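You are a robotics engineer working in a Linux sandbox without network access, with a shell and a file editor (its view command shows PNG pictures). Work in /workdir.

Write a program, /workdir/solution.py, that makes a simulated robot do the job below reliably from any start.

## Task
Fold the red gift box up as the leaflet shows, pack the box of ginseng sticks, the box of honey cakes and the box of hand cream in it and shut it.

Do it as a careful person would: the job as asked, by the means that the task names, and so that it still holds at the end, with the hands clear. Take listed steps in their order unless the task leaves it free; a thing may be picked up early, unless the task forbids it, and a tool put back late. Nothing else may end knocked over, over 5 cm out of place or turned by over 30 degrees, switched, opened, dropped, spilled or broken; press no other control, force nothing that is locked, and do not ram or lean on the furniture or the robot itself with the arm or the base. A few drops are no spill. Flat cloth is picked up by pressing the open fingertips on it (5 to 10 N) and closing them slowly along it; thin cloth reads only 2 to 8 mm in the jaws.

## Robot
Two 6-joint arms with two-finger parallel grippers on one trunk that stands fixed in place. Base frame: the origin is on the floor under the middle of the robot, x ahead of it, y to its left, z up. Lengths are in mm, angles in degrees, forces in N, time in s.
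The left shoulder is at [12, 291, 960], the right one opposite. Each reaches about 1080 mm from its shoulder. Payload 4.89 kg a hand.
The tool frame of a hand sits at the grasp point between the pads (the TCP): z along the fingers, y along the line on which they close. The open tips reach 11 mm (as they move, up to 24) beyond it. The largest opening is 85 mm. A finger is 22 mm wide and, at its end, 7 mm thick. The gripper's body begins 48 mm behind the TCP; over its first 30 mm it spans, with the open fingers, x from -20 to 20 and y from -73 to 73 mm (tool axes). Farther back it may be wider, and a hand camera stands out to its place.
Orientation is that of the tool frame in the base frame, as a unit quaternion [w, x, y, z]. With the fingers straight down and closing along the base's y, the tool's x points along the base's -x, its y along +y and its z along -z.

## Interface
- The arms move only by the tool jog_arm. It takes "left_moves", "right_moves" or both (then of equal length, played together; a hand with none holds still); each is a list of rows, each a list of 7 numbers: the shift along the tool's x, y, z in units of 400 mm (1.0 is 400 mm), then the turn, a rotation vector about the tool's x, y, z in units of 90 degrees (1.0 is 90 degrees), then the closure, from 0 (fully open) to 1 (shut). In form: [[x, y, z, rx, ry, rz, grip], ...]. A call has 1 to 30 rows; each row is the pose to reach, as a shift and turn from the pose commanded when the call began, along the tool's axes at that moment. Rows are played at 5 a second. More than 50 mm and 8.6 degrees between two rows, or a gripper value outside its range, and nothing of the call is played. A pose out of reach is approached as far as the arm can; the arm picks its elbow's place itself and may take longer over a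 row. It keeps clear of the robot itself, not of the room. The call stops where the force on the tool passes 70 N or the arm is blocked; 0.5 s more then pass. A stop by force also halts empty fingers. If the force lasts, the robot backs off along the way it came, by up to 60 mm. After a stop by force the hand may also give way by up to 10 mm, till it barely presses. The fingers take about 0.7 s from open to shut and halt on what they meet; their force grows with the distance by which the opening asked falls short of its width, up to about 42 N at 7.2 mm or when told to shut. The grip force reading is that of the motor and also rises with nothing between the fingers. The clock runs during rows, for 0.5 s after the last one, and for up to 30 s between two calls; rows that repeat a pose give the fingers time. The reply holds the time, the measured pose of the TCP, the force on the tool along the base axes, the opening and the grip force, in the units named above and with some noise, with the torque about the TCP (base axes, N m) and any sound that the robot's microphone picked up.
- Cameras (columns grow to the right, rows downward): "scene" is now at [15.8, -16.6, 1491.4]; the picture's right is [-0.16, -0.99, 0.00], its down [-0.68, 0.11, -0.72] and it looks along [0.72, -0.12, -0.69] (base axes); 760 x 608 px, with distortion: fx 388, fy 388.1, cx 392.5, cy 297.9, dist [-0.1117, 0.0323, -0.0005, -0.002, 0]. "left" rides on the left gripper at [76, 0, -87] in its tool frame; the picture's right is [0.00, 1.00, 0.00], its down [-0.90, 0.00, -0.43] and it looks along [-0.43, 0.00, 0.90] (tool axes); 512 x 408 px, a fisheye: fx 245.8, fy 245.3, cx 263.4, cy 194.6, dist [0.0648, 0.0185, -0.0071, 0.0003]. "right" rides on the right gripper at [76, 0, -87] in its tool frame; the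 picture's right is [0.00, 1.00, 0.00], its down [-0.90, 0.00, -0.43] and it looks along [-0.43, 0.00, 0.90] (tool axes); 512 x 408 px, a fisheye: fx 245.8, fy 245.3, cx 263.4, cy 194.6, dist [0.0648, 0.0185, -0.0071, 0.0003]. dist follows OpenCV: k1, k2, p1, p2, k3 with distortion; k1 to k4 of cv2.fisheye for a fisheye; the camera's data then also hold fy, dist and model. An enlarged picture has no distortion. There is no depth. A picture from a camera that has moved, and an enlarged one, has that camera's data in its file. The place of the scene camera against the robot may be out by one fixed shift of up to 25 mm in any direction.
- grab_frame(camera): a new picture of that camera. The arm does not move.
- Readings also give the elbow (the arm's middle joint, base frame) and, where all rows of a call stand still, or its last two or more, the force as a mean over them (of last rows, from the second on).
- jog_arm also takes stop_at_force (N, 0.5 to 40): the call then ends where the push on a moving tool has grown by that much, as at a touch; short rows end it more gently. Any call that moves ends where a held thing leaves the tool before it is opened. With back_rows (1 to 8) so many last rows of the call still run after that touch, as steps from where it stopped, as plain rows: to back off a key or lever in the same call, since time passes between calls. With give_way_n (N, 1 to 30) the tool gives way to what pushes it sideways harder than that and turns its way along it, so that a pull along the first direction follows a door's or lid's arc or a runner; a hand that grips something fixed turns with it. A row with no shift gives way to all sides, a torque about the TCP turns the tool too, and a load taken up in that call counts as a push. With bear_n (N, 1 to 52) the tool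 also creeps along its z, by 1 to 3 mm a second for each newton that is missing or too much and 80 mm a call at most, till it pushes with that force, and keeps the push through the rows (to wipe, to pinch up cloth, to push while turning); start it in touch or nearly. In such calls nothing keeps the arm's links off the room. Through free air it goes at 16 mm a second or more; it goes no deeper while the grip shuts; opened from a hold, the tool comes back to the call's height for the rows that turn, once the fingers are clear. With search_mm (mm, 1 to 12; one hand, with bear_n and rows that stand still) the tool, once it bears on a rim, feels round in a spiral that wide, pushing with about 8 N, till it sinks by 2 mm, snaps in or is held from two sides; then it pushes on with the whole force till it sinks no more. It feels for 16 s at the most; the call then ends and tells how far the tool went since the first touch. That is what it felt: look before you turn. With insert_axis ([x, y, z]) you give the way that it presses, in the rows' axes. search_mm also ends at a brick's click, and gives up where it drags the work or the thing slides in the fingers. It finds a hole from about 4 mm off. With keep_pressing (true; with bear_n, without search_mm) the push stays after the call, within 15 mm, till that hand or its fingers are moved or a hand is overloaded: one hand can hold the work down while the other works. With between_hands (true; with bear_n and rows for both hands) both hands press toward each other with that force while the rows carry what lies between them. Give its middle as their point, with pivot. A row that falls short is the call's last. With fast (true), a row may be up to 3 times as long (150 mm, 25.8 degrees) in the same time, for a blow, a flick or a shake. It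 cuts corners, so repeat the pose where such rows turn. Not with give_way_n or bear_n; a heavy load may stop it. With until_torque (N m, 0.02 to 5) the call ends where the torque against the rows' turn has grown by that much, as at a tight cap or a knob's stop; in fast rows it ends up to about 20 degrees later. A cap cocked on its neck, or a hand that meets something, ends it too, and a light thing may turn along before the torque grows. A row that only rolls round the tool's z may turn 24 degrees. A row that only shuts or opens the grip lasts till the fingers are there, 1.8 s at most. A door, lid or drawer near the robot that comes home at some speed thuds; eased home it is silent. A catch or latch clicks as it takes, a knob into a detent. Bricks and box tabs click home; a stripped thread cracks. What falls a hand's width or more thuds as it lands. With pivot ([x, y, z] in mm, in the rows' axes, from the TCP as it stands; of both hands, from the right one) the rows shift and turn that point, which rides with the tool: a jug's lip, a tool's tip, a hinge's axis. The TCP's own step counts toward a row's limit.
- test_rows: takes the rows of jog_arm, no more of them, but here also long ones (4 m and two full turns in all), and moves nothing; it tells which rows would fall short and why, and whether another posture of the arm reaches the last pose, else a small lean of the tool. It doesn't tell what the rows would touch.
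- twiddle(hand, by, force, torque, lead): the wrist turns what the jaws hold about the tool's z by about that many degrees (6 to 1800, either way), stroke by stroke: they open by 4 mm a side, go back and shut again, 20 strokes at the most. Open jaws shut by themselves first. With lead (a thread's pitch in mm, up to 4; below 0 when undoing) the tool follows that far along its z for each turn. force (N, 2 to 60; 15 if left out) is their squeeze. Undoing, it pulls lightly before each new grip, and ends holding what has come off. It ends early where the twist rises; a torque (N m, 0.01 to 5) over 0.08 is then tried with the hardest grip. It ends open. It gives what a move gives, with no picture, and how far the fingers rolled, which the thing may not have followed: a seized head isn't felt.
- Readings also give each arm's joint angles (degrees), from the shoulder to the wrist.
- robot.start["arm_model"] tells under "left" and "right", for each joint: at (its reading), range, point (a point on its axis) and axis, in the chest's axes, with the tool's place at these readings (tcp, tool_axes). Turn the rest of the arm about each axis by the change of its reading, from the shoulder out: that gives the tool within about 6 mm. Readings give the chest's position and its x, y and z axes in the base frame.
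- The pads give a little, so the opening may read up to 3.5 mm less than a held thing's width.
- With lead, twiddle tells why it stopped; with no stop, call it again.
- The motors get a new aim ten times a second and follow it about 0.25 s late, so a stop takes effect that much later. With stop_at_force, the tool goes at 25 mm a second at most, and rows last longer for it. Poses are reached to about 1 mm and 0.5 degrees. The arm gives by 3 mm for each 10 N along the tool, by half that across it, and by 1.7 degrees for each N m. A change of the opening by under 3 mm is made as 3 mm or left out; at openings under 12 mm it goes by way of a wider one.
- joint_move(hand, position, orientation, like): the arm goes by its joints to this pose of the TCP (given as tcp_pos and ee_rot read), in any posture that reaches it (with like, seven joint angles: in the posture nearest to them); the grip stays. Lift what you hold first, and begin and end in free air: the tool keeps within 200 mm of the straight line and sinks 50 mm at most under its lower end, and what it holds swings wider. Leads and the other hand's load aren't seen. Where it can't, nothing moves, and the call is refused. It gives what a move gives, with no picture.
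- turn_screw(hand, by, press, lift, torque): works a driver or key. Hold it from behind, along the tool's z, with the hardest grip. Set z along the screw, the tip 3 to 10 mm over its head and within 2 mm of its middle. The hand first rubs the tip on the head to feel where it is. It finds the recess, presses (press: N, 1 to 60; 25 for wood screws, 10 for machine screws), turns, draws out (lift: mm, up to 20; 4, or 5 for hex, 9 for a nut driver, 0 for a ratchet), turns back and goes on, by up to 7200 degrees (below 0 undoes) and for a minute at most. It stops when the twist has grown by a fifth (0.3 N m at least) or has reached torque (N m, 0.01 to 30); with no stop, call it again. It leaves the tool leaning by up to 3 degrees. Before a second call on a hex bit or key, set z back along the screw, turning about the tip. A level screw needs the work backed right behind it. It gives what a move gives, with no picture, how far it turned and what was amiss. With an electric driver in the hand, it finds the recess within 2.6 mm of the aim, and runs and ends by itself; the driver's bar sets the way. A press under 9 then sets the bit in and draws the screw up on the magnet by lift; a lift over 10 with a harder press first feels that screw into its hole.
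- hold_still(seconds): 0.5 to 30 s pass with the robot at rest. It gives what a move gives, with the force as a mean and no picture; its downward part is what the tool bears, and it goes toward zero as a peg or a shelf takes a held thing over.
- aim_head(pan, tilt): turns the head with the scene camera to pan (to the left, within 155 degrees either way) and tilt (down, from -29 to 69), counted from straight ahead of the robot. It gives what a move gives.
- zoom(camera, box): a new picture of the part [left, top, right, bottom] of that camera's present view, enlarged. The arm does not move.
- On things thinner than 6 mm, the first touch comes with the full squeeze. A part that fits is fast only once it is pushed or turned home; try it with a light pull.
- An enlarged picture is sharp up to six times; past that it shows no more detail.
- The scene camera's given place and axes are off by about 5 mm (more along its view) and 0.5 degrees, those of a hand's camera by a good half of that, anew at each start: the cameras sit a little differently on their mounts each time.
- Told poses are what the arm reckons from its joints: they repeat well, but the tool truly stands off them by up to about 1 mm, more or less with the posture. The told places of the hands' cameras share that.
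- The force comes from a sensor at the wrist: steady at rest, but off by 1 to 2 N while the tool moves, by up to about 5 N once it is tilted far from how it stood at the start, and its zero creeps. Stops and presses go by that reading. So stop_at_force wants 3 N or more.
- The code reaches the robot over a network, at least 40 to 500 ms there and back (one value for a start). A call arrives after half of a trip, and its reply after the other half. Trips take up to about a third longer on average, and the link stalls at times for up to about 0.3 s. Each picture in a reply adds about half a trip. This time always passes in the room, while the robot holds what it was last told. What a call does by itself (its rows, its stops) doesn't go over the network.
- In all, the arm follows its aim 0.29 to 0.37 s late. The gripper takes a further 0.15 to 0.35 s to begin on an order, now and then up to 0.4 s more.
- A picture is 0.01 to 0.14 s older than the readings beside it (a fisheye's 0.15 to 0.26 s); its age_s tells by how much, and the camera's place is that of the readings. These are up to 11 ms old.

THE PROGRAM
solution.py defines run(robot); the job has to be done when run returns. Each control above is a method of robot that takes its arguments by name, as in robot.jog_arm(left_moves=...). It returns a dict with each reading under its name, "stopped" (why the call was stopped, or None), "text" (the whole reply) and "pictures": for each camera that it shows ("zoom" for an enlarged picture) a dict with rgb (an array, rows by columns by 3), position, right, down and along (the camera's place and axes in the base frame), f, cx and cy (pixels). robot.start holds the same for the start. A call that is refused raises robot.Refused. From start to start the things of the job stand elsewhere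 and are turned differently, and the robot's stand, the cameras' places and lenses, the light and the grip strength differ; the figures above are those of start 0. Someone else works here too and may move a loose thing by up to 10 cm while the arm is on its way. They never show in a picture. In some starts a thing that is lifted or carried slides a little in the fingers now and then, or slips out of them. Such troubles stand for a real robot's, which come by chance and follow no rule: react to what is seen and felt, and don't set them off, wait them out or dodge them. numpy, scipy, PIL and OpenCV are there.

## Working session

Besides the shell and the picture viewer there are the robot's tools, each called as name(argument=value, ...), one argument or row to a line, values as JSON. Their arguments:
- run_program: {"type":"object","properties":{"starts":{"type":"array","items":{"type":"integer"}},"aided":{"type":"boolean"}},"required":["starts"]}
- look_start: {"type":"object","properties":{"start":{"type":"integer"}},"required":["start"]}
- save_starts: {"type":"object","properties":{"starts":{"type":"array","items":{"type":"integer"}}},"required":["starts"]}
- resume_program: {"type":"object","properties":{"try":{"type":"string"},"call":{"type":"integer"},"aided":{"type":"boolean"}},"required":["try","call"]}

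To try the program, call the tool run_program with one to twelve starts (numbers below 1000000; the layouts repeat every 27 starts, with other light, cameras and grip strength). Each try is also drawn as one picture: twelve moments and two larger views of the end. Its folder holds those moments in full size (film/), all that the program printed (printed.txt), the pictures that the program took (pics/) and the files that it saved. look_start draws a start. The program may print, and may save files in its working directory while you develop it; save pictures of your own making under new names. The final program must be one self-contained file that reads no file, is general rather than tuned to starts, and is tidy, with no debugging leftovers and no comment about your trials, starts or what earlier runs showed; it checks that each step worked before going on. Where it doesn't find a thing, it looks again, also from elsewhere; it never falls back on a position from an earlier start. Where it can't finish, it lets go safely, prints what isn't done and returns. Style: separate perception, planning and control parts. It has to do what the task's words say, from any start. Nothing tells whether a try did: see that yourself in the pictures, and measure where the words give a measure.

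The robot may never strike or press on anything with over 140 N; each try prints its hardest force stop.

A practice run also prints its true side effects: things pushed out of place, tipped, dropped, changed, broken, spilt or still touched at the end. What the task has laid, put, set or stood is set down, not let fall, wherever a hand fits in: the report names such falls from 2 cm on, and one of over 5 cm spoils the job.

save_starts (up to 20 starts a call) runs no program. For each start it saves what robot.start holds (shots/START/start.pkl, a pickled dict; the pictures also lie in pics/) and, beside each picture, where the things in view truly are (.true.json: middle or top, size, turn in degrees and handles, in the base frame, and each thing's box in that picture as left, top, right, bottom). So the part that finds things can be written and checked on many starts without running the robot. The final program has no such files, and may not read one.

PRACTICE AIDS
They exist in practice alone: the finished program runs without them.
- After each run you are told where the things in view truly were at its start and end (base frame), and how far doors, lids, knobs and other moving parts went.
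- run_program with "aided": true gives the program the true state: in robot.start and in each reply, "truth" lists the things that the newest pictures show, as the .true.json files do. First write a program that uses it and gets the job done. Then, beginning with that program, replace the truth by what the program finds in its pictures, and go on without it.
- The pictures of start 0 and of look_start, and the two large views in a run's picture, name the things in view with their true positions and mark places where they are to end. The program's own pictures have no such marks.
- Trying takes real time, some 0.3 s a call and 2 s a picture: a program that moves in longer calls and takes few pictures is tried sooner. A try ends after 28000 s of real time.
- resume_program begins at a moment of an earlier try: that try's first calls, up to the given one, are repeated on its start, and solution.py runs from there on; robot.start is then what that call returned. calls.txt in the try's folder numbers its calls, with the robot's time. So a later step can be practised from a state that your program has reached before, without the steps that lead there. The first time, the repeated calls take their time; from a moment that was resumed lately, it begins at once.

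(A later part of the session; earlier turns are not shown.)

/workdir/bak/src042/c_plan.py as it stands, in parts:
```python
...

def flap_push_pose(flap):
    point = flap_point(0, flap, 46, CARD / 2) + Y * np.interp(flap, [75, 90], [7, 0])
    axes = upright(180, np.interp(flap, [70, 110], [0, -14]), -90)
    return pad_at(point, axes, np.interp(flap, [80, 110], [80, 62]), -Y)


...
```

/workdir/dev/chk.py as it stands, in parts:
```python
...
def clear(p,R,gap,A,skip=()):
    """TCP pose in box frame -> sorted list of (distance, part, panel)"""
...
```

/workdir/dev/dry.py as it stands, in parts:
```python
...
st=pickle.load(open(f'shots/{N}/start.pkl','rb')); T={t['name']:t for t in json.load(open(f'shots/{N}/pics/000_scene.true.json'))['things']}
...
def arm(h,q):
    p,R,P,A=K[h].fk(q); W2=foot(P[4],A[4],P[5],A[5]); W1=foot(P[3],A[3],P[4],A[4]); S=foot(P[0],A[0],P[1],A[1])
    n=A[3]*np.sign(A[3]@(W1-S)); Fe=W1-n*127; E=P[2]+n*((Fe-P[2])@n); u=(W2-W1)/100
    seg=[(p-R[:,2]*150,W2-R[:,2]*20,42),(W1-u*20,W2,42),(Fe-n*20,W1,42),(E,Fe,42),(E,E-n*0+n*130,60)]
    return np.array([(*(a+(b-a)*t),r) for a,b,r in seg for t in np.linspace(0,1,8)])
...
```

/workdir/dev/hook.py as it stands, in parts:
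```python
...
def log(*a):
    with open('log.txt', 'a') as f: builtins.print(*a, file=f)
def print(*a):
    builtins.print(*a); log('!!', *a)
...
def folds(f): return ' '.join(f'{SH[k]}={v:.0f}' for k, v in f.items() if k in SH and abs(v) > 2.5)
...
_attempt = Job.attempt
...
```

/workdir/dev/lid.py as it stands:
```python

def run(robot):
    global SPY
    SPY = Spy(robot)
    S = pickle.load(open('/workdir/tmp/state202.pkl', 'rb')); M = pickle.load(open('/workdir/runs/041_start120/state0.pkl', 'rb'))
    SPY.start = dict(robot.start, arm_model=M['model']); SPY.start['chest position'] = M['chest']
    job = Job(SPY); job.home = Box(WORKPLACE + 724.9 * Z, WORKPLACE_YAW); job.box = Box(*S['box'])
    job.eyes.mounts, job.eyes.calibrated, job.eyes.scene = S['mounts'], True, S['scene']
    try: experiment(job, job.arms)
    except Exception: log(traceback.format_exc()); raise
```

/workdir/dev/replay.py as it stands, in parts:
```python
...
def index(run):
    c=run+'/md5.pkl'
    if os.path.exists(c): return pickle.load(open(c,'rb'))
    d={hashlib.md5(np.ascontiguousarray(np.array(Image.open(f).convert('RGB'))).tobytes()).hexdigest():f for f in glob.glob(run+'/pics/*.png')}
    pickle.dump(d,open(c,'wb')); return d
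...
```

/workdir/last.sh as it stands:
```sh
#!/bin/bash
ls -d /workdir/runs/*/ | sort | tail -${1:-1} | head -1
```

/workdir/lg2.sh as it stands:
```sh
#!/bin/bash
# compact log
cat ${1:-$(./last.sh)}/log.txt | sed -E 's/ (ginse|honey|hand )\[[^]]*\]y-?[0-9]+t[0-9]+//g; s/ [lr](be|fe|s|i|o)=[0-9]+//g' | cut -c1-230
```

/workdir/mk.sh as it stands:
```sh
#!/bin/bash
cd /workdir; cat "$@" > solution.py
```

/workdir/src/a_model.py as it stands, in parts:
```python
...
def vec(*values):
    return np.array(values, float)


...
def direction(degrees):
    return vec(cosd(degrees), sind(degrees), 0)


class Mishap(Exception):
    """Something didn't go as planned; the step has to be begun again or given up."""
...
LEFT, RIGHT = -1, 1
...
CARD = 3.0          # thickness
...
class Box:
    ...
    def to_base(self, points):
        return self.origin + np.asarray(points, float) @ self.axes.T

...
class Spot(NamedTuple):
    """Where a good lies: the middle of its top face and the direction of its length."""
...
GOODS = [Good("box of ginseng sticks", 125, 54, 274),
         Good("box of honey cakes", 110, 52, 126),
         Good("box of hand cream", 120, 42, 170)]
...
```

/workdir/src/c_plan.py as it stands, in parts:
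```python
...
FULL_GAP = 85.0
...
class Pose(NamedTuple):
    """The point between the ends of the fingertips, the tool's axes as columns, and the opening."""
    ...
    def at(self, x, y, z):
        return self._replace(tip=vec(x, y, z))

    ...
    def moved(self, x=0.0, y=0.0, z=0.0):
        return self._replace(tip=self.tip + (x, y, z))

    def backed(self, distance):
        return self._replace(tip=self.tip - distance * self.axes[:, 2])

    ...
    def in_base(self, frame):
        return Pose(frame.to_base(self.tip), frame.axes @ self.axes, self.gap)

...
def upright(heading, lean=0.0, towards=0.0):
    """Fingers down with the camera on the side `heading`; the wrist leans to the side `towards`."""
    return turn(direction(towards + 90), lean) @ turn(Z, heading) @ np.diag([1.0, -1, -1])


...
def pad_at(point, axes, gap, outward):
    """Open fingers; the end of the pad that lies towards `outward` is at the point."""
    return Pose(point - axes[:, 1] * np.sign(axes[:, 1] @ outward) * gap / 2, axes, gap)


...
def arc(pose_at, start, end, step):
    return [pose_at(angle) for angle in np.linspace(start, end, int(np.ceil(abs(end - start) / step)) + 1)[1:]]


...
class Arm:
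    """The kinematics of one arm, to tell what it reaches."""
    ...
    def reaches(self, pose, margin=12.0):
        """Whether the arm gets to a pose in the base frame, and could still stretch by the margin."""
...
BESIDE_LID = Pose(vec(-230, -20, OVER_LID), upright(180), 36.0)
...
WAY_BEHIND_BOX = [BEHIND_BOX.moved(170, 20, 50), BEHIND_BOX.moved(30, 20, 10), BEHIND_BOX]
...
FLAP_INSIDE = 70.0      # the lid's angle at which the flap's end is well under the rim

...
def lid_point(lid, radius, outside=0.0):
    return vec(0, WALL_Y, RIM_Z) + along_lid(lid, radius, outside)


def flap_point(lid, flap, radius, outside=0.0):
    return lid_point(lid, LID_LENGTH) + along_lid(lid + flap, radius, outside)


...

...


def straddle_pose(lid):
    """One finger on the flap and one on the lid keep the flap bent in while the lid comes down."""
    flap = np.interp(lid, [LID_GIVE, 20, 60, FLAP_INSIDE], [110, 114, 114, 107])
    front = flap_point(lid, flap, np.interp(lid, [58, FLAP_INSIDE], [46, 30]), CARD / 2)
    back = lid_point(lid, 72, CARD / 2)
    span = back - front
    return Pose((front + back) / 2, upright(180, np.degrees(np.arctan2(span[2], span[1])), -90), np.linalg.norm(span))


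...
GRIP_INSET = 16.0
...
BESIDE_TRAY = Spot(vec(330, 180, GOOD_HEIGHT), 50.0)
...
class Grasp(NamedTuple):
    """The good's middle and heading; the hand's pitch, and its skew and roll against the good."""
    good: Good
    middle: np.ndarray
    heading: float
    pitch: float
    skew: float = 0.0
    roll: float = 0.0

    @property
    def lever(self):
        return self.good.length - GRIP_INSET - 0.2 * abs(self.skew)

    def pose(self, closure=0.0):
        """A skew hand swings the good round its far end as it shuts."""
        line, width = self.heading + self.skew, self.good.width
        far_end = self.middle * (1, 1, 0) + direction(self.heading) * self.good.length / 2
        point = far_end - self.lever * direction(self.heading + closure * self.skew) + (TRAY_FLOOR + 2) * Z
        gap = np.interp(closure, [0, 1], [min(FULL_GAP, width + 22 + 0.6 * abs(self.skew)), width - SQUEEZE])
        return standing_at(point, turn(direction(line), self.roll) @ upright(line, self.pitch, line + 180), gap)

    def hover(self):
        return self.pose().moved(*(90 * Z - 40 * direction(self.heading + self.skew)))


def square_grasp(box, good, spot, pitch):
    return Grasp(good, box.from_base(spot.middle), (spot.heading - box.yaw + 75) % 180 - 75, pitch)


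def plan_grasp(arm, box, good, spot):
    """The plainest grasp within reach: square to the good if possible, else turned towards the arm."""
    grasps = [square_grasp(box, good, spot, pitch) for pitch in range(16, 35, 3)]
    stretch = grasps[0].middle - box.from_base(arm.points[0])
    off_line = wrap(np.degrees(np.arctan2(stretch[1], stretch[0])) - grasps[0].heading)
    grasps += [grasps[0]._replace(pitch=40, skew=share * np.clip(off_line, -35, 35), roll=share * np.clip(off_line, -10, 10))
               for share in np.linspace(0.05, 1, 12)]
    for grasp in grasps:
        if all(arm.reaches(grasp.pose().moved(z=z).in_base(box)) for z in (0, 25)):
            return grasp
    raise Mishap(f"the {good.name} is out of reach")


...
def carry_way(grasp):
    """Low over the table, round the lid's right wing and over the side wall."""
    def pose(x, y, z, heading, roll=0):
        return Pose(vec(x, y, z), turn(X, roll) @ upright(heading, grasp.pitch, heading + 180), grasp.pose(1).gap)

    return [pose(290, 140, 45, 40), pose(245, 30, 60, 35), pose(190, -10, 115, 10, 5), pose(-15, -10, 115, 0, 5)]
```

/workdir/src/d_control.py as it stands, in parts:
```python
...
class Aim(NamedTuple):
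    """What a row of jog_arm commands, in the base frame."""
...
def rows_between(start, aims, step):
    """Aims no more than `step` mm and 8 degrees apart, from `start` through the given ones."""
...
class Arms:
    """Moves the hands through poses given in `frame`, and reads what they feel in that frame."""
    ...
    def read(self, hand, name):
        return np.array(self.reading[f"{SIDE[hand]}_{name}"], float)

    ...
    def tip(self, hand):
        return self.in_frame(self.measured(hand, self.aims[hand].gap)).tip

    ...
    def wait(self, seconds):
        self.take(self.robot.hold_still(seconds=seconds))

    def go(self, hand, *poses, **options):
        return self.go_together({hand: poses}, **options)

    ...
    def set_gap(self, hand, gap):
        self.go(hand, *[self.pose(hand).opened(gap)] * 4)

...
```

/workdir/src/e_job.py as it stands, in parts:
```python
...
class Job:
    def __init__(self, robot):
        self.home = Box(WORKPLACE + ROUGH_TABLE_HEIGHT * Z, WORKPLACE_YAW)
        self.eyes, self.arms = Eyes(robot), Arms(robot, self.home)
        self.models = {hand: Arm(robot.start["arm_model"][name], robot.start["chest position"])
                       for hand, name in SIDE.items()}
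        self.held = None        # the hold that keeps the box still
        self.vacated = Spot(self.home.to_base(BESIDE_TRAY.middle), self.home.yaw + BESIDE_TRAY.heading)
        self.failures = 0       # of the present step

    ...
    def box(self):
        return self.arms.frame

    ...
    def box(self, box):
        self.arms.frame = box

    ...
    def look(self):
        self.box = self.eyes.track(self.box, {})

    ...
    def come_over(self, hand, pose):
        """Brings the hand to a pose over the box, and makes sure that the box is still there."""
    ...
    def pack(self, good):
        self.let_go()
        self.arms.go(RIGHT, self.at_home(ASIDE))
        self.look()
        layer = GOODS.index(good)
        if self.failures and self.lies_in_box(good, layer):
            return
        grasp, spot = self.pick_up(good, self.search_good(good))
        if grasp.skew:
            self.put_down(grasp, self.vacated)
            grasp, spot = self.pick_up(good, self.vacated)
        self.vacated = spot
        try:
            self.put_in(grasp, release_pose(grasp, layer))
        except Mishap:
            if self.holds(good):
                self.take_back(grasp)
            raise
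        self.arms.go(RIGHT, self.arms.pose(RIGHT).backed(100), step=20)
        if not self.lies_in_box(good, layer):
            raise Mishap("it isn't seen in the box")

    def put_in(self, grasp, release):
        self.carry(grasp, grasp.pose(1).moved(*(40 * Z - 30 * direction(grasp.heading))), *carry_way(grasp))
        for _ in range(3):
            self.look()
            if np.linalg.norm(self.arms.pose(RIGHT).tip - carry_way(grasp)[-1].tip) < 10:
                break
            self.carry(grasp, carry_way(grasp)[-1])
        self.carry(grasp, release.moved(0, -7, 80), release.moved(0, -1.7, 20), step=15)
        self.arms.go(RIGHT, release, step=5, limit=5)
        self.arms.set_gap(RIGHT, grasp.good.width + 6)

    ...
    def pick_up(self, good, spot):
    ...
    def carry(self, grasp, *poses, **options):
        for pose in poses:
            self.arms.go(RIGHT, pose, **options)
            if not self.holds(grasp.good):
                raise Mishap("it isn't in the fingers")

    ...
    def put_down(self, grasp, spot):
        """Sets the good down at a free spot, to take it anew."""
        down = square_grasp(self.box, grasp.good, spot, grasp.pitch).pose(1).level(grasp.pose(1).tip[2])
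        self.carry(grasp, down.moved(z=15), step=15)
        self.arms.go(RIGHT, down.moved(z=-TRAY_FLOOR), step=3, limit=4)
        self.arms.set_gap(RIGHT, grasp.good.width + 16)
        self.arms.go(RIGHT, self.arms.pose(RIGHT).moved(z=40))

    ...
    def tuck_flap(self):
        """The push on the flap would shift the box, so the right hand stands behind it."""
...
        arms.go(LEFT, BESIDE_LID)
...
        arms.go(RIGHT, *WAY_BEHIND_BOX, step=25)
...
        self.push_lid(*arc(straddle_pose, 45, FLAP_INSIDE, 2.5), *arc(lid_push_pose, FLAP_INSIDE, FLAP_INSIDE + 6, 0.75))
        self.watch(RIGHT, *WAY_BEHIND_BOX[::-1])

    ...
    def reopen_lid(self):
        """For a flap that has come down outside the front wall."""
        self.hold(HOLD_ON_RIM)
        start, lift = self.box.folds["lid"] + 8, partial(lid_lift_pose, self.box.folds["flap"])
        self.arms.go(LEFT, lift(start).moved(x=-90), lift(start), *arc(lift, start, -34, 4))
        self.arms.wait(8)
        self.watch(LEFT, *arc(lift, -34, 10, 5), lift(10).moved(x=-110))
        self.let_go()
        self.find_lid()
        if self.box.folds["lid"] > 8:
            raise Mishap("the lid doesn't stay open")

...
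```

```bash
cd /workdir; ./lg2.sh
```

```text
  LOOK#3 0.3s [580.   57.8 724.9] -89.2 moved[-0.8 -0. ] sup[(26, 0), (174, 2), (98, 6)]  ERR[ 0.2  1.  -0.1] y-0.2 
#4 bad:2 l[ -0.4  45.5 172.3] F[-1.5 -2.2  7.1] g64 | F=90 B=91 L=10 T=101 lw=95 rw=96 BOX[-0.2 -1.   1.1]y0t0 
#5 bad:3 l[  0.2 -36.1  98.5] F[ 1.3 -1.9  2.3] g62 | L=68 T=77 BOX[-0.1  2.   1.1]y0t0 
#6 bad:4 l[ -0.5 -52.7  96.2] F[-0.7  1.4  2.4] g85 | L=73 T=53 
#7 push_lid:1 l[ -0.5 -53.6  78.4] F[-2.6  1.9  9.2] g86 | L=86 T=45 BOX[-0.2 -1.   1.1]y0t0 
#8 shut_lid:12 l[ -0.4 -53.7  78.2] F[-2.5  1.8  9.2] g86 |  
#9 shut_lid:13 l[ -0.5 -55.   94.5] F[-0.3  0.7  1.6] g85 | L=75 
#10 watch:1 | BOX[-3.2 -1.9  1.1]y0t0 
  LOOK#13 3.6s FAILED
  LOOK#16 2.3s [579.3  60.2 724.9] -89.5 moved[-2.3 -0.6] sup[(94, 1), (116, 0), (84, 0)] L=53 T=47 ERR[ 0.9  1.3 -0.1] y-0.5 
!! Could not shut the lid: it stands ajar
#17 watch:1 |  
#18 watch:1 |  
  LOOK#21 5.5s FAILED
  LOOK#24 4.8s [579.4  60.1 724.9] -89.4 moved[0.1 0. ] sup[(98, 1), (113, 0), (83, 0)] L=53 T=47 ERR[ 0.9  1.4 -0.1] y-0.4 
#25 come_over:3 r[ 91.5 -41.4 130.9] F[-0.4 -2.1  0.6] g0 | L=54 
  LOOK#28 0.4s [579.3  60.1 724.9] -89.4 moved[ 0. -0.] sup[(91, 0), (171, 0), (83, 0)]  ERR[ 1.   1.3 -0.1] y-0.4 
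#29 press:3 r[ 91.2 -40.7  87.3] F[-0.8 -1.8  0.9] g0 |  
#30 press:6 r[ 91.4 -40.6  80.2] F[-0.1 -2.7  4.7] g0 |  
#31 press:6 r[ 91.5 -40.6  79.7] F[-1.  -0.4  8.6] g0 |  
#32 press:6 r[ 91.2 -40.6  79.4] F[-0.7 -3.8 12.3] g0 |  
#33 reopen_lid:4 l[-68.7  29.8 206.1] F[-0.5 -3.3 -0.1] g0 r[ 91.1 -40.5  79.4] F[-0.7 -4.  12.2] g0 | L=1 T=39 
#34 reopen_lid:4 l[-67.9  75.2 208.2] F[-0.7 -3.7  0.2] g0 r[ 91.2 -40.5  79.4] F[-0.3 -3.7 12.2] g0 | L=-18 
#35 reopen_lid:5 l[-68.   75.2 208.2] F[-0.4 -3.6  0. ] g0 r[ 91.1 -40.3  79.4] F[-0.5 -2.9 11.6] g0 |  
#36 watch:1 r[ 91.1 -40.3  79.4] F[-0.2 -2.6 11.7] g0 | L=-4 
#37 lift_off:3 r[ 91.6 -40.7  88.7] F[-1.  -1.7  0.3] g0 |  
#38 lift_off:4 r[ 91.5 -41.1 130.7] F[-1.  -2.1  0.5] g0 |  
#39 watch:1 |  
  LOOK#42 6.1s FAILED
  LOOK#45 4.4s [579.6  60.8 724.9] -89.5 moved[-0.7  0.2] sup[(180, 0), (177, 8), (64, 2)] L=-9 T=41 ERR[ 0.3  0.6 -0.1] y-0.5 
#46 tuck_flap:3 l[-230.5  -19.4  300.3] F[-0.6 -1.   1.4] g35 |  
#47 come_over:3 l[ -1.4  77.1 256.3] F[-0.2 -0.8  1. ] g80 |  
  LOOK#50 0.4s [579.8  60.6 724.9] -89.6 moved[0.1 0.2] sup[(85, 3), (163, 3), (115, 3)]  ERR[ 0.4  0.8 -0.1] y-0.6 
#51 tuck_flap:5 l[ -1.8  76.9 256.7] F[-0.5 -1.   1.5] g80 r[ 8.1 69.2 35.5] F[-1.2 -1.5 -0.3] g0 |  
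#52 tuck_flap:6 l[ -1.6  45.  173.5] F[-1.4 -3.9 10. ] g64 r[ 8.3 69.5 35.8] F[-1.3 -0.8 -0.3] g0 | L=19 T=91 
#53 tuck_flap:7 l[ -1.  -17.1 123.9] F[-0.7 -7.9  5.7] g52 r[ 8.8 71.3 35.7] F[-0.7  4.9 -2. ] g0 | L=66 T=94 BOX[-0.4  0.2  4.1]y-0t2 
#54 push_lid:1 l[ -1.  -52.9  96.9] F[-0.8  0.4  2.7] g85 r[ 8.4 69.5 35.3] F[-0.7 -1.4 -0.3] g0 | L=72 T=53 BOX[-0.4 -0.8  1.1]y-0t0 
#55 watch:1 l[ -1.1 -53.2  96.9] F[-1.3  0.2  3.2] g85 |  
#56 push_lid:1 l[ -0.9 -53.7  78.3] F[0.8 1.1 7.7] g86 | L=87 T=48 
#57 shut_lid:12 l[ -1.  -53.7  78.1] F[0.3 0.8 8.1] g86 |  
#58 shut_lid:13 l[ -1.  -55.4  94.9] F[-0.6 -0.9  0.9] g85 | L=74 
#59 watch:1 |  
  LOOK#62 5.0s FAILED
  LOOK#65 3.9s [579.2  63.  724.9] -90.5 moved[-2.4 -0.6] sup[(95, 1), (116, 0), (116, 1)] L=53 T=47 ERR[-0.   1.2 -0.1] y-0.5 
!! Could not shut the lid: it stands ajar
#66 watch:1 |  
#67 watch:1 |  
  LOOK#70 5.9s FAILED
  LOOK#73 4.4s [579.1  63.  724.9] -90.5 moved[ 0.1 -0.1] sup[(92, 1), (116, 0), (117, 1)] L=53 T=47 ERR[ 0.   1.1 -0.1] y-0.5 
#74 come_over:3 r[ 91.1 -40.7 130.4] F[-0.4 -2.3  1.5] g0 | L=54 BOX[-1.  -1.1  1.1]y0t0 
  LOOK#77 0.4s [579.3  63.3 724.9] -90.6 moved[-0.3  0.1] sup[(97, 0), (168, 0), (83, 0)]  ERR[ 0.7  1.3 -0.1] y-0.6 
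#78 press:3 r[ 90.7 -40.8  87. ] F[-1.5 -1.7  0.7] g0 |  
#79 press:6 r[ 90.8 -40.5  80.2] F[-1.4 -2.6  5.1] g0 |  
#80 press:6 r[ 90.9 -40.5  79.8] F[-1.2 -3.3 10.1] g0 |  
#81 press:6 r[ 90.1 -40.6  79.3] F[-1.2 -1.1 11.9] g0 |  
#82 reopen_lid:4 l[-68.5  29.5 205.9] F[ 0.2 -2.9  0.2] g0 r[ 90.2 -40.6  79.3] F[-0.6 -1.6 11.9] g0 | L=1 T=38 
#83 reopen_lid:4 l[-67.9  75.4 208.1] F[-0.8 -3.8  0.2] g0 r[ 90.2 -40.5  79.3] F[-0.7 -1.9 12.2] g0 | L=-18 
#84 reopen_lid:5 l[-68.   75.1 208.2] F[-0.6 -3.8  0.4] g0 r[ 90.2 -40.6  79.3] F[-1.  -1.9 11.7] g0 |  
#85 watch:1 r[ 90.2 -40.5  79.3] F[-0.6 -1.5 11.6] g0 | L=-3 
#86 lift_off:3 r[ 90.4 -41.2  88.9] F[-0.9 -1.4  0.8] g0 |  
#87 lift_off:4 r[ 90.3 -41.1 130.3] F[-0.4 -1.4  0.5] g0 |  
#88 watch:1 |  
  LOOK#91 6.9s FAILED
  LOOK#94 4.4s [580.1  64.2 724.9] -90.5 moved[-0.9  0.8] sup[(181, 0), (174, 10), (60, 0)] L=-9 T=42 ERR[-0.2  1.1 -0.1] y-0.5 
#95 tuck_flap:3 l[-230.   -19.6  300.2] F[-0.5 -0.5  1.3] g38 |  
#96 come_over:3 l[ -0.4  76.3 255.8] F[-0.5  0.1  0.6] g80 |  
  LOOK#99 0.5s [580.3  64.4 724.9] -90.7 moved[-0.2  0.3] sup[(72, 15), (158, 2), (114, 1)]  ERR[-0.4  1.3 -0.1] y-0.7 
#100 tuck_flap:5 l[ -0.6  76.2 255.7] F[-0.9 -0.6  0.6] g80 r[ 8.3 69.9 35.4] F[-0.8 -1.9 -0.3] g0 |  
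#101 tuck_flap:6 l[ -0.3  44.8 173.7] F[-1.5 -4.   9.6] g64 r[ 8.3 70.2 35.6] F[-1.   0.3 -0.3] g0 | L=23 T=83 
#102 tuck_flap:7 l[ -0.2 -17.4 122.9] F[-1.3 -7.8  4.7] g53 r[ 8.6 71.6 35.6] F[-0.6  4.9 -1.6] g0 | L=69 T=87 BOX[ 0.4 -0.3  4.1]y-0t3 
#103 push_lid:1 l[  0.1 -52.6  96.6] F[ 0.6 -0.4  2.1] g85 r[ 8.3 69.8 35.6] F[-1.3 -1.6 -0.5] g0 | L=73 T=53 BOX[0.4 0.7 1.1]y-0t0 
#104 watch:1 l[ -0.7 -52.9  96. ] F[-1.2  0.4  2.3] g85 |  
#105 push_lid:1 l[ -0.8 -53.8  78.6] F[-2.6  1.3 10.2] g86 | L=87 T=46 
#106 shut_lid:12 l[ -0.7 -53.8  78.4] F[-1.8  1.1  9.4] g86 |  
#107 shut_lid:13 l[ -0.6 -55.4  94.5] F[-0.4 -0.8  1.8] g85 | L=75 
#108 watch:1 |  BOX[-2.6 -0.4  1.1]y-0t0 
  LOOK#111 6.1s FAILED
  LOOK#114 3.7s [580.9  66.1 724.9] -91.4 moved[-1.7  0.5] sup[(92, 0), (117, 0), (130, 0)] L=53 T=47 ERR[ 0.9  0.9 -0.1] y-0.4 
!! Could not shut the lid: it stands ajar
#115 watch:1 |  
#116 watch:1 |  
  LOOK#119 3.9s FAILED
  LOOK#122 4.2s [580.9  66.1 724.9] -91.4 moved[-0.1  0.1] sup[(96, 0), (117, 0), (129, 0)] L=53 T=47 ERR[ 0.8  1.  -0.1] y-0.4 
#123 come_over:3 r[ 91.3 -41.4 130.6] F[-0.9 -1.7  1.2] g0 | L=54 
  LOOK#126 0.3s [580.9  66.5 724.9] -91.5 moved[-0.4 -0. ] sup[(101, 0), (170, 0), (102, 0)]  ERR[ 0.5  0.9 -0.1] y-0.5 
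#127 press:3 r[ 90.6 -41.1  87.3] F[-0.8 -1.5  0.2] g0 |  
#128 press:6 r[ 90.9 -41.   80.1] F[-0.3 -2.5  5.7] g0 |  
#129 press:6 r[ 90.8 -40.9  79.6] F[-0.6 -3.5  9.8] g0 |  
#130 press:6 r[ 90.9 -40.7  79.4] F[-0.9 -1.2 11.6] g0 |  
#131 reopen_lid:4 l[-68.5  30.1 206. ] F[-1.3 -3.4 -0.2] g0 r[ 91.  -40.7  79.4] F[-1.2 -1.5 11.9] g0 | L=0 T=39 
#132 reopen_lid:4 l[-68.3  75.1 208.6] F[-0.7 -3.5 -0.3] g0 r[ 90.8 -40.7  79.3] F[-0.9 -1.9 12.2] g0 | L=-18 
#133 reopen_lid:5 l[-68.3  75.2 208.7] F[-0.8 -3.5 -0.1] g0 r[ 90.8 -40.7  79.4] F[-0.7 -1.5 12.1] g0 |  
#134 watch:1 r[ 90.9 -40.8  79.4] F[-1.  -1.8 11.4] g0 | L=-4 
#135 lift_off:3 r[ 90.9 -41.2  88.4] F[-1.  -1.6  1.1] g0 |  
#136 lift_off:4 r[ 91.2 -41.4 130.3] F[-1.  -1.5  0.8] g0 |  
#137 watch:1 |  
  LOOK#140 5.5s FAILED
  LOOK#143 4.3s [581.6  67.2 724.9] -91.5 moved[-0.7  0.7] sup[(185, 2), (171, 14), (72, 0)] L=-13 T=43 ERR[-0.2  0.6 -0.1] y-0.5 
#144 tuck_flap:3 l[-230.1  -19.3  299.9] F[-1.  -1.   0.8] g35 |  
#145 come_over:3 l[ -1.   76.4 255.6] F[-1.5 -0.9  1.6] g80 |  
  LOOK#148 0.4s [581.8  66.7 724.9] -91.5 moved[0.4 0.2] sup[(83, 1), (149, 10), (126, 3)]  ERR[ 0.2  0.8 -0.1] y-0.5 L-6
#149 tuck_flap:5 l[ -1.7  75.8 256. ] F[-0.8 -1.2  0.3] g80 r[ 8.7 69.5 35.3] F[-0.6 -1.1 -0.3] g0 |  
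#150 tuck_flap:6 l[ -0.7  44.2 173.8] F[-2.8 -4.4  9.7] g64 r[ 8.9 70.2 35.5] F[-1.4  1.4 -1.1] g0 | L=27 T=59 
#151 tuck_flap:7 l[ -0.8 -17.4 123. ] F[-0.6 -8.   4.6] g52 r[ 9.3 71.8 35.4] F[-0.5  4.8 -2.2] g0 | L=74 BOX[-0.2 -0.8  5.1]y-1t4 
#152 push_lid:1 l[ -0.2 -53.1  95.6] F[-1.2 -0.5  2. ] g85 r[ 8.4 69.5 35.5] F[-0.7 -1.4 -0.5] g0 | T=53 BOX[-1.3  0.1  1.1]y-1t0 
#153 watch:1 l[ -0.1 -53.1  95.6] F[-0.9  0.3  1.7] g85 |  
#154 push_lid:1 l[ -0.4 -53.4  78. ] F[-2.3  1.7 10.3] g86 | L=87 T=45 
#155 shut_lid:12 l[ -0.4 -53.5  77.8] F[-1.7  1.7 10.3] g86 |  
#156 shut_lid:13 l[ -0.3 -54.9  94. ] F[-0.6 -0.2  1.7] g85 | L=75 
#157 watch:1 |  
  LOOK#160 5.5s FAILED
  LOOK#163 4.4s [582.6  68.6 724.9] -92.1 moved[-1.9  0.7] sup[(111, 2), (117, 0), (125, 0)] L=54 T=45 ERR[ 0.3  0.6 -0.1] y-0.1 
!! Could not shut the lid: it stands ajar
#164 watch:1 | L=56 
#165 watch:1 |  
```

```bash
cd /workdir; python3 - <<'EOF'
p=open('src/c_plan.py').read()
a=p.index('def flap_push_pose(flap):'); b=p.index('def straddle_pose')
p=p[:a]+'''def flap_push_pose(rest, flap):
    """From their angles at rest the lid gives way a little, while the finger slides in from the flap's end."""
    lid, radius = (np.interp(flap - rest["flap"], [0, 25], ends) for ends in ([rest["lid"], LID_GIVE], [60, 46]))
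    point = flap_point(lid, flap, radius, CARD / 2) + Y * np.interp(lid + flap, [75, 90], [7, 0])
    axes = upright(180, np.interp(flap, [70, 110], [0, -12]), -90)
    return pad_at(point, axes, np.interp(flap, [80, 110], [FULL_GAP, 62]), -Y)


'''+p[b:]
p=p.replace('''FLAP_INSIDE = 70.0 ''','''LID_GIVE = 8.0          # how far the lid leans while the flap is being bent
FLAP_INSIDE = 70.0 ''').replace('np.interp(lid, [0, 20, 60, FLAP_INSIDE], [110, 114, 114, 107])','np.interp(lid, [LID_GIVE, 20, 60, FLAP_INSIDE], [110, 114, 114, 107])')
open('src/c_plan.py','w').write(p)
p=open('src/e_job.py').read()
p=p.replace('''        arms, start = self.arms, self.box.folds["flap"]
        arms.go(LEFT, BESIDE_LID)
        self.come_over(LEFT, flap_push_pose(start).moved(z=30))
        arms.go(RIGHT, *WAY_BEHIND_BOX, step=25)
        arms.go(LEFT, flap_push_pose(start), *arc(flap_push_pose, start, 110, 4.7))
        arms.go(LEFT, *arc(straddle_pose, 0, 45, 2.5))
''','''        arms, push, start = self.arms, partial(flap_push_pose, self.box.folds), self.box.folds["flap"]
        arms.go(LEFT, BESIDE_LID)
        self.come_over(LEFT, push(start).moved(z=30))
        arms.go(RIGHT, *WAY_BEHIND_BOX, step=25)
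        arms.go(LEFT, push(start), *arc(push, start, 110, 4))
        arms.go(LEFT, *arc(straddle_pose, LID_GIVE, 45, 2.5))
''')
p=p.replace("*arc(lift, start, -22, 4))","*arc(lift, start, -34, 4))").replace("*arc(lift, -22, 18, 5), lift(18).moved(x=-110))","*arc(lift, -34, 10, 5), lift(10).moved(x=-110))")
open('src/e_job.py','w').write(p)
EOF
cat > dev/x.py <<'EOF'
TRIES = 2
def experiment(job, arms):
    job.look()
    real = Job.tuck_flap
    def sp(lid):
        front, back = flap_point(lid, np.interp(lid, [30, 45], [110, 85]), 44, CARD / 2), lid_point(lid, 72, CARD / 2)
        span = back - front
        return Pose((front + back) / 2, upright(180, np.degrees(np.arctan2(span[2], span[1])), -90), np.linalg.norm(span))
    def bad(self):
        Job.tuck_flap = real
        push, start = partial(flap_push_pose, self.box.folds), self.box.folds["flap"]; log(self.box.folds['lid'], start)
        arms.go(LEFT, push(start).moved(z=30), push(start))
        for a, b in ((start, 60), (60, 85), (85, 110)):
            Arms.box_seen.clear(); arms.go(LEFT, *arc(push, a, b, 4))
        for a, b in ((8, 15), (15, 30)):
            Arms.box_seen.clear(); arms.go(LEFT, *arc(straddle_pose, a, b, 2.5))
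        arms.go(LEFT, *arc(sp, 30, 66, 3))
        arms.go(LEFT, *arc(lid_push_pose, 73, 76, 0.75))
    Job.tuck_flap = bad
    _attempt(job, "shut the lid", job.shut_lid)
EOF
./mk.sh src/*.py dev/hook.py dev/lid.py dev/x.py; ONLY=19,20 python3 dev/dry.py 0 2>&1 | tail -5
```

```text
(no output)
```

resume_program(
  try="042_start202",
  call=386,
  aided=true,
)

```text
start 202: the program ran to its end; ended at 917 s after 71 calls; force stops 0; side effects: none; picture: runs/047_start202/film.png
truly, at the start (base frame, mm): red gift box middle [645.0, -133.0, 726.0], turned -34.0 degrees; box of ginseng sticks middle [979.0, -481.0, 737.0], turned -26.0 degrees; red gift box inside top [647.0, -130.0, 728.0], turned -34.0 degrees; box of honey cakes middle [1019.0, -398.0, 737.0], turned -26.0 degrees; box of hand cream middle [1059.0, -315.0, 737.0], turned -26.0 degrees; red gift box left back ear middle [598.0, 14.0, 726.0], turned to 0.0 degrees (shut 90.0, open 0.0); red gift box left lid wing middle [657.0, 90.0, 726.0], turned to 0.0 degrees (shut 90.0, open 0.0); red gift box left wall top middle [499.0, -33.0, 726.0], turned to 0.0 degrees (shut 90.0, open 0.0); red gift box left inner wall middle [465.0, -10.0, 726.0], turned to 0.0 degrees (shut 90.0, open 0.0); red gift box left outer wall middle [532.0, -56.0, 726.0], turned to -0.0 degrees (shut 90.0, open 0.0); red gift box back wall middle [699.0, -53.0, 726.0], turned to -0.0 degrees (shut 90.0, open 0.0); red gift box lid middle [753.0, 25.0, 726.0], turned to -0.0 degrees (shut 90.0, open 0.0); red gift box left front ear middle [491.0, -143.0, 726.0], turned to -0.0 degrees (shut 90.0, open 0.0); red gift box tuck flap middle [804.0, 100.0, 726.0], turned to -0.0 degrees (shut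 90.0, open 0.0); red gift box front wall middle [590.0, -212.0, 726.0], turned to -0.0 degrees (shut 90.0, open 0.0); red gift box right front ear middle [691.0, -280.0, 726.0], turned to -0.0 degrees (shut 90.0, open 0.0)
truly, at the end (base frame, mm): red gift box middle [575.0, 62.0, 726.0], turned -89.0 degrees; red gift box left wall top middle [574.0, 157.0, 801.0], turned to 92.3 degrees (shut 90.0, open 0.0); red gift box right wall top middle [576.0, -33.0, 801.0], turned to 92.4 degrees (shut 90.0, open 0.0); red gift box left outer wall middle [574.0, 160.0, 764.0], turned to 89.6 degrees (shut 90.0, open 0.0); red gift box left front ear middle [541.0, 156.0, 763.0], turned to 89.5 degrees (shut 90.0, open 0.0); red gift box right outer wall middle [577.0, -37.0, 764.0], turned to 89.6 degrees (shut 90.0, open 0.0); red gift box right front ear middle [544.0, -34.0, 763.0], turned to 89.5 degrees (shut 90.0, open 0.0); red gift box left inner wall middle [574.0, 153.0, 764.0], turned to 87.2 degrees (shut 90.0, open 0.0); red gift box left lid wing middle [575.0, 146.0, 772.0], turned to 94.9 degrees (shut 90.0, open 0.0); red gift box right inner wall middle [576.0, -30.0, 764.0], turned to 87.1 degrees (shut 90.0, open 0.0); red gift box right lid wing middle [578.0, -22.0, 772.0], turned to 95.9 degrees (shut 90.0, open 0.0); red gift box lid middle [575.0, 62.0, 800.0], turned to 90.3 degrees (shut 90.0, open 0.0); red gift box tuck flap middle [519.0, 61.0, 765.0], turned to 89.4 degrees (shut 90.0, open 0.0); red gift box front wall middle [516.0, 61.0, 764.0], turned to 89.3 degrees (shut 90.0, open 0.0); red gift box back wall middle [634.0, 62.0, 764.0], turned to 91.0 degrees (shut 90.0, open 0.0)
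truly, parts that move: red gift box left back ear turns from 90 (shut) to 0 (open) degrees: 0 at the start, 0 to 0 on the way, 0 at the end; red gift box left lid wing turns from 90 (shut) to 0 (open) degrees: 0 at the start, 0 to 95.1 on the way, 94.9 at the end; red gift box left wall top turns from 90 (shut) to 0 (open) degrees: 0 at the start, 0 to 92.7 on the way, 92.3 at the end; red gift box left inner wall turns from 90 (shut) to 0 (open) degrees: 0 at the start, 0 to 87.2 on the way, 87.2 at the end; red gift box left outer wall turns from 90 (shut) to 0 (open) degrees: -0 at the start, -0 to 89.7 on the way, 89.6 at the end; red gift box back wall turns from 90 (shut) to 0 (open) degrees: -0 at the start, -0 to 91 on the way, 91 at the end; red gift box lid turns from 90 (shut) to 0 (open) degrees: -0 at the start, -28.8 to 90.3 on the way, 90.3 at the end; red gift box left front ear turns from 90 (shut) to 0 (open) degrees: -0 at the start, -0 to 89.5 on the way, 89.5 at the end
Could not shut the lid: it stands ajar
```

```bash
cd /workdir; ./lg2.sh | grep -v -E "press:|lift_off" | cut -c1-200
```

```text
  LOOK#3 0.4s [580.   57.9 724.9] -89.2 moved[-0.9 -0. ] sup[(26, 0), (172, 2), (98, 5)]  ERR[ 0.1  1.  -0.1] y-0.2 
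-0.00632350716453059 35.73995354704578
#4 bad:3 l[ -0.2  75.1 240.6] F[-0.2  0.   0.7] g85 | B=90 T=37 lw=95 rw=96 BOX[-0.1 -1.   1.1]y0t0 
#5 bad:5 l[ -0.8  51.  209.4] F[-0.2 -0.5  2.9] g85 | F=90 B=91 L=8 T=56 lw=95 rw=96 BOX[-0.1 -1.   1.1]y0t0 
#6 bad:5 l[ -0.5  37.4 187.1] F[-2.  -0.8  4. ] g82 | F=90 B=91 L=11 T=77 lw=95 rw=96 BOX[-0.1 -1.   1.1]y0t0 
#7 bad:5 l[ -0.5  32.5 164.7] F[-0.9 -0.5  3.8] g62 | F=90 B=91 L=10 T=107 lw=95 rw=96 BOX[-0.1 -1.   1.1]y0t0 
#8 bad:7 l[ -0.8  17.3 154.5] F[-1.9 -0.4  4. ] g53 | F=90 B=91 L=15 T=110 lw=95 rw=96 BOX[-0.1 -1.   1.1]y0t0 
#9 bad:7 l[ -0.4  -0.9 141.1] F[ 0.7 -0.1  3.8] g51 | F=90 B=91 L=26 T=114 lw=95 rw=96 BOX[-0.1 -1.   1.1]y0t0 
#10 bad:8 l[  0.  -36.6  96.9] F[ 1.  -0.8  2.3] g65 | L=63 T=89 
#11 bad:9 l[ -0.5 -52.9  96.7] F[-0.7 -0.1  3.3] g85 | L=72 T=63 
#12 push_lid:1 l[ -0.3 -53.8  78.5] F[-1.4  2.1  9.6] g86 | L=86 T=53 
#13 shut_lid:12 l[ -0.2 -53.9  78.3] F[-1.   1.8  9.4] g86 |  
#14 shut_lid:13 l[ -0.5 -55.3  94.4] F[-0.1  0.7  0.8] g85 | L=74 BOX[-0.2 -4.   1.1]y0t0 
#15 watch:1 | BOX[-3.2 -3.9  1.1]y0t0 
  LOOK#18 4.6s FAILED
  LOOK#21 3.9s [576.5  61.1 724.9] -89.4 moved[-3.3 -3.5] sup[(102, 1), (110, 0), (114, 1)] L=55 T=51 ERR[-0.1  0.5 -0.1] y-0.4 
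!! Could not shut the lid: it stands ajar
#22 watch:1 |  
#23 watch:1 |  
  LOOK#26 5.3s FAILED
  LOOK#29 3.5s [576.6  61.1 724.9] -89.4 moved[0.1 0.1] sup[(96, 0), (113, 0), (80, 0)] L=52 T=55 ERR[-0.1  0.6 -0.1] y-0.4 
#30 come_over:3 r[ 91.4 -41.1 130.6] F[ 0.1 -1.6  0.7] g0 | L=54 
  LOOK#33 0.4s [576.5  60.9 724.9] -89.4 moved[ 0.2 -0.1] sup[(94, 0), (169, 0), (77, 0)]  ERR[ 1.1  0.5 -0.1] y-0.4 
#39 reopen_lid:4 l[-68.6  29.2 202.2] F[-0.9 -3.3 -0.8] g0 r[ 90.6 -40.9  79.2] F[-0.3 -3.4 12.8] g0 | L=0 T=46 
#40 reopen_lid:4 l[-68.3  98.6 199.2] F[ 0.3 -3.9 -0.1] g0 r[ 90.6 -40.9  79.2] F[-0.1 -2.9 12.5] g0 | B=88 L=-29 
#41 reopen_lid:5 l[-68.4  98.7 199.3] F[ 0.4 -3.8 -0.2] g0 r[ 90.5 -40.7  79.3] F[-0.8 -2.7 12.5] g0 |  
#42 watch:1 r[ 91.1 -40.8  79.3] F[-0.1 -0.7 12.9] g0 | L=-5 T=50 
#45 watch:1 |  
  LOOK#48 5.2s FAILED
  LOOK#51 3.6s [576.6  61.6 724.9] -89.4 moved[-0.7  0.2] sup[(170, 0), (177, 3), (72, 2)] L=-8 T=50 ERR[ 0.4  0.6 -0.1] y-0.4 
#52 tuck_flap:3 l[-230.   -19.2  300.3] F[-0.3 -0.4  0.7] g37 |  
#53 come_over:3 l[ -1.4  85.7 265.6] F[-0.5  0.3  1.4] g85 |  
  LOOK#56 0.4s [576.9  61.8 724.9] -89.4 moved[-0.2  0.3] sup[(44, 2), (183, 3), (76, 3)]  ERR[ 0.2  0.9 -0.1] y-0.4 
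#57 tuck_flap:5 l[ -1.4  85.5 265.6] F[-0.5 -1.2  0.9] g85 r[ 8.6 69.6 35.6] F[-1.2 -1.4 -0.3] g0 |  
#58 tuck_flap:6 l[ -1.2  32.6 164.2] F[-0.6 -1.6  3. ] g62 r[ 8.8 69.6 35.7] F[-1.1 -1.7 -0.8] g0 | L=10 T=106 
#59 tuck_flap:7 l[ -1.9 -15.8 122.7] F[-0.4 -3.1  2.5] g50 r[ 8.8 69.6 35.7] F[-1.  -1.4 -0.8] g0 | L=46 T=111 
#60 push_lid:1 l[ -1.  -53.   96.6] F[-1.3 -0.4  3.1] g85 r[ 8.7 69.6 35.7] F[-1.4 -2.  -0.5] g0 | B=91 L=72 T=103 
#61 watch:1 l[ -0.9 -53.   96.6] F[-1.3 -0.6  2. ] g85 |  
#62 push_lid:1 l[ -1.3 -55.4  75.6] F[-0.7 -1.5  3.6] g86 | L=90 T=90 
#63 shut_lid:12 l[ -1.3 -55.4  75.5] F[-0.9 -1.9  2.7] g86 |  
#64 shut_lid:13 l[ -0.5 -55.3  95. ] F[-0.1 -0.1  0.8] g85 |  
#65 watch:1 |  
  LOOK#68 1.3s [576.1  61.6 724.9] -89.4 moved[ 0.2 -0.8] sup[(168, 0), (146, 1), (107, 0)] L=84 ERR[ 0.5  1.1 -0.1] y-0.4 L-6
#69 lid_is_level:1 l[-200.8   -0.1   60.2] F[-1.1 -1.4  0.9] g50 r[198.5  -0.6  60.8] F[-1.2 -2.3  1.1] g50 |  
  PAST -1 True
#71 lid_is_level:3 |  
```

```bash
cd /workdir; cp -r src bak/src047; awk '$2>505 && $2<640' runs/042_start201/calls.txt | awk '{printf "%s:%s:%s ", $1,$2,substr($4,1,4)}'; echo; ls runs/042_start201/pics | grep png | awk -F_ '$1>320 && $1<420' | tr '\n' ' '; sed -n 60,68p runs/041_start120/log.txt | cut -c1-200; awk '$1>=72 && $1<=79' runs/041_start120/calls.txt
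```

```text
250:505.7:jog_ 251:505.8:grab 252:507.2:jog_ 253:507.4:grab 254:509.5:jog_ 255:511.9:jog_ 256:513.1:jog_ 257:514.1:jog_ 258:516.2:jog_ 259:517.8:jog_ 260:519.6:jog_ 261:521.6:jog_ 262:521.7:grab 263:521.9:grab 264:522.1:zoom 265:523.9:jog_ 266:525.8:jog_ 267:527.6:jog_ 268:529.2:jog_ 269:531.3:jog_ 270:534.9:jog_ 271:535.0:zoom 272:536.2:jog_ 273:536.3:grab 274:536.5:grab 275:536.7:zoom 276:537.2:zoom 277:537.5:zoom 278:540.6:jog_ 279:540.8:grab 280:542.1:jog_ 281:542.2:grab 282:544.4:jog_ 283:546.8:jog_ 284:548.2:jog_ 285:549.3:hold 286:550.3:jog_ 287:551.3:jog_ 288:554.2:jog_ 289:559.0:jog_ 290:562.2:jog_ 291:562.3:grab 292:562.5:grab 293:562.7:zoom 294:564.2:jog_ 295:564.3:zoom 296:567.6:jog_ 297:567.8:grab 298:571.8:jog_ 299:571.9:zoom 300:572.2:zoom 301:575.3:jog_ 302:575.4:grab 303:576.8:jog_ 304:576.9:grab 305:578.9:jog_ 306:581.2:jog_ 307:582.5:jog_ 308:583.5:jog_ 309:586.5:jog_ 310:587.9:jog_ 311:589.6:jog_ 312:591.6:jog_ 313:591.7:grab 314:591.9:grab 315:592.1:zoom 316:593.7:jog_ 317:595.5:jog_ 318:597.3:jog_ 319:599.0:jog_ 320:600.8:jog_ 321:604.2:jog_ 322:604.4:zoom 323:605.5:jog_ 324:605.6:grab 325:605.8:grab 326:606.0:zoom 327:606.5:zoom 328:606.8:zoom 329:611.5:jog_ 330:611.6:grab 331:613.1:jog_ 332:613.2:grab 333:615.6:jog_ 334:617.9:jog_ 335:619.1:jog_ 336:620.3:jog_ 337:622.7:jog_ 338:624.1:jog_ 339:626.8:jog_ 340:628.8:jog_ 341:628.9:grab 342:629.1:grab 343:629.3:zoom 344:631.1:jog_ 345:632.9:jog_ 346:634.8:jog_ 347:636.4:jog_ 348:638.2:jog_ 
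321_zoom.png 323_right.png 325_right.png 336_left.png 337_right.png 338_zoom.png 340_zoom.png 342_right.png 344_zoom.png 345_zoom.png 347_right.png 349_right.png 359_left.png 360_right.png 361_zoom.png 368_zoom.png 370_left.png 371_right.png 372_zoom.png 373_zoom.png 374_zoom.png 376_right.png 378_right.png 388_left.png 389_right.png 390_zoom.png 397_zoom.png 401_left.png 402_right.png 403_zoom.png 405_left.png 406_right.png 407_zoom.png 412_left.png 413_right.png 414_zoom.png #73 pick_up:3 r[361.2 387.1   9.9] F[0.3 0.3 0.4] g75 |  
#74 pick_up:5 r[360.5 387.   11.5] F[ 0.4 -0.3  1.8] g52 |  
#75 carry:2 r[360.6 386.7  24.7] F[ 0.5  0.7 -1.6] g52 |  honey[383.7 416.4  24.9]y52t0 INHAND[36.2  0.1 30.9] grip30 
#76 carry:2 r[342.7 363.4  49.9] F[ 0.3  0.4 -1.1] g52 |  honey[366.4 393.6  50.9]y52t0 INHAND[37.2  0.2 30.3] grip30 
#77 carry:2 r[290.7 139.8  44.4] F[0.4 0.9 0.1] g41 |  honey[329.4 229.    7.9]y50t0 row 6 (right hand): the held thing left the tool; the commanded 
#78 recover_aims:3 r[290.5 139.8  44.9] F[ 0.   1.2 -0.3] g44 |  
#79 carry:2 r[290.5 139.8  44.8] F[-0.3  1.2 -0.1] g44 |  
!! Could not pack the box of honey cakes: it isn't in the fingers
#80 watch:1 r[290.5 139.8  44.8] F[-0.2  1.1 -0.3] g44 |  
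72 84.2 s grab_frame
73 86.9 s jog_arm
74 88.9 s jog_arm
75 89.9 s jog_arm
76 90.8 s jog_arm
77 92.5 s jog_arm
78 93.6 s hold_still
79 94.4 s jog_arm
```

```bash
cd /workdir; python3 - <<'EOF'
p=open('src/c_plan.py').read()
p=p.replace('''    roll: float = 0.0

    @property
    def lever(self):
        return self.good.length - GRIP_INSET - 0.2 * abs(self.skew)
''','''    roll: float = 0.0

    @property
    def by_far_end(self):
        return self.pitch < 0

    @property
    def lever(self):
        return 1.5 * GRIP_INSET if self.by_far_end else self.good.length - GRIP_INSET - 0.2 * abs(self.skew)
''')
p=p.replace('''        return self.pose().moved(*(90 * Z - 40 * direction(self.heading + self.skew)))''',
'''        return self.pose().moved(*(90 * Z - (0 if self.by_far_end else 40) * direction(self.heading + self.skew)))''')
p=p.replace('''def plan_grasp(arm, box, good, spot):
    """The plainest grasp within reach: square to the good if possible, else turned towards the arm."""
    grasps = [square_grasp(box, good, spot, pitch) for pitch in range(16, 35, 3)]
''','''def distance_from_box(pose):
    """Between the hand's shaft and the open box with its wings, as seen from above."""
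    return min(np.linalg.norm(np.maximum(abs(pose.backed(length).tip[:2]) - (152, 62), 0)) for length in (0, 60, 120))


def plan_grasp(arm, box, good, spot):
    """The plainest grasp within reach: square to the good if possible, else turned towards the arm.
    A good that has fallen beside the box is taken by its far end."""
    grasps = [square_grasp(box, good, spot, pitch) for pitch in range(16, 35, 3)]
    if distance_from_box(grasps[0].hover()) < 50:
        grasp = grasps[0]._replace(pitch=-12)
        if distance_from_box(grasp.pose()) < 40:
            raise Mishap(f"the {good.name} lies too close to the gift box")
        return grasp
''')
open('src/c_plan.py','w').write(p)
p=open('src/e_job.py').read()
p=p.replace('''        self.vacated = Spot(self.home.to_base(BESIDE_TRAY.middle), self.home.yaw + BESIDE_TRAY.heading)
''','''        self.vacated = self.beside_tray()       # a free spot for a good
''')
p=p.replace('''        if grasp.skew:
            self.put_down(grasp, self.vacated)
            grasp, spot = self.pick_up(good, self.vacated)
''','''        if grasp.skew or grasp.by_far_end:
            spot = self.beside_tray() if grasp.by_far_end else self.vacated
            self.put_down(grasp, spot)
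            grasp, spot = self.pick_up(good, spot)
''')
p=p.replace('''    def put_in(self, grasp, release):''','''    def beside_tray(self):
        return Spot(self.home.to_base(BESIDE_TRAY.middle), self.home.yaw + BESIDE_TRAY.heading)

    def put_in(self, grasp, release):''')
open('src/e_job.py','w').write(p)
EOF
cat > tmp/fe.py <<'EOF'
exec(open('tmp/bs.py').read().split('Lw,e=')[0])
A=dict(A,T=0,lw=0,rw=0); M=Arm(st['arm_model']['right'],st['chest position'])
for x,y,h in ((165,-5,0),(175,0,20),(200,0,10),(233,-4,9),(260,30,25),(281,53,34),(300,100,37),(325,167,39),(330,180,50),(200,0,-30),(180,20,60)):
    try: g=plan_grasp(M,box,GOODS[0],Spot(box.to_base(vec(x,y,17)),h-90))
    except Mishap as m: print(x,y,h,m); continue
    ps=[g.hover(),g.pose().moved(z=25),g.pose(),g.pose(1).moved(z=15)]
    if g.by_far_end:
        d=square_grasp(box,GOODS[0],Spot(box.to_base(BESIDE_TRAY.middle),-40),g.pitch).pose(1).moved(z=15); ps.append(d)
    else: ps+=[g.pose(1).moved(*(40 * Z - 30 * direction(g.heading))), *carry_way(g)[:1]]
    aims=[Aim(p.tcp,p.axes,p.gap) for p in ps]
    c=min(c for a in rows_between(aims[0],aims,15) for c in chk.clear(a.tcp,a.axes,a.gap,A) if c[2]!='table')
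    print(x,y,h,g.pitch,c,all(M.reaches(p.in_base(box)) for p in ps))
EOF
python3 tmp/fe.py; cat dev/short.py
```

```text
165 -5 0 -12 (42.7, 'link', 'rw') True
175 0 20 -12 (32.7, 'link', 'rw') True
200 0 10 -12 (67.5, 'link', 'rw') True
233 -4 9 -12 (101.5, 'link', 'rw') True
260 30 25 -12 (116.5, 'link', 'rw') True
281 53 34 -12 (135.2, 'link', 'rw') True
300 100 37 16 (24.3, 'link', 'rw') True
325 167 39 16 (56.0, 'body', 'rw') True
330 180 50 16 (73.7, 'body', 'rw') True
200 0 -30 -12 (92.2, 'body', 'rw') True
180 20 60 -12 (8.9, 'link', 'rw') True
SKIP = (*range(1, 14), *range(17, 21))
```

```bash
cd /workdir; cat > dev/drop.py <<'EOF'
DROPS = {0: (245, 30, 60), 1: (190, -10, 115), 2: (215, 10, 88)}
_put_in = Job.put_in
def put_in(self, grasp, release):
    k = GOODS.index(grasp.good)
    if k in DROPS:
        way = carry_way(grasp); at = DROPS.pop(k)
        self.carry(grasp, grasp.pose(1).moved(*(40 * Z - 30 * direction(grasp.heading))), *way[:2], way[1 if k == 0 else 2].at(*at))
        self.arms.set_gap(RIGHT, 85); self.arms.wait(1); raise Mishap('dropped on purpose')
    _put_in(self, grasp, release)
Job.put_in = put_in
EOF
./mk.sh src/*.py dev/hook.py dev/short.py dev/drop.py
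```

```text
(no output)
```

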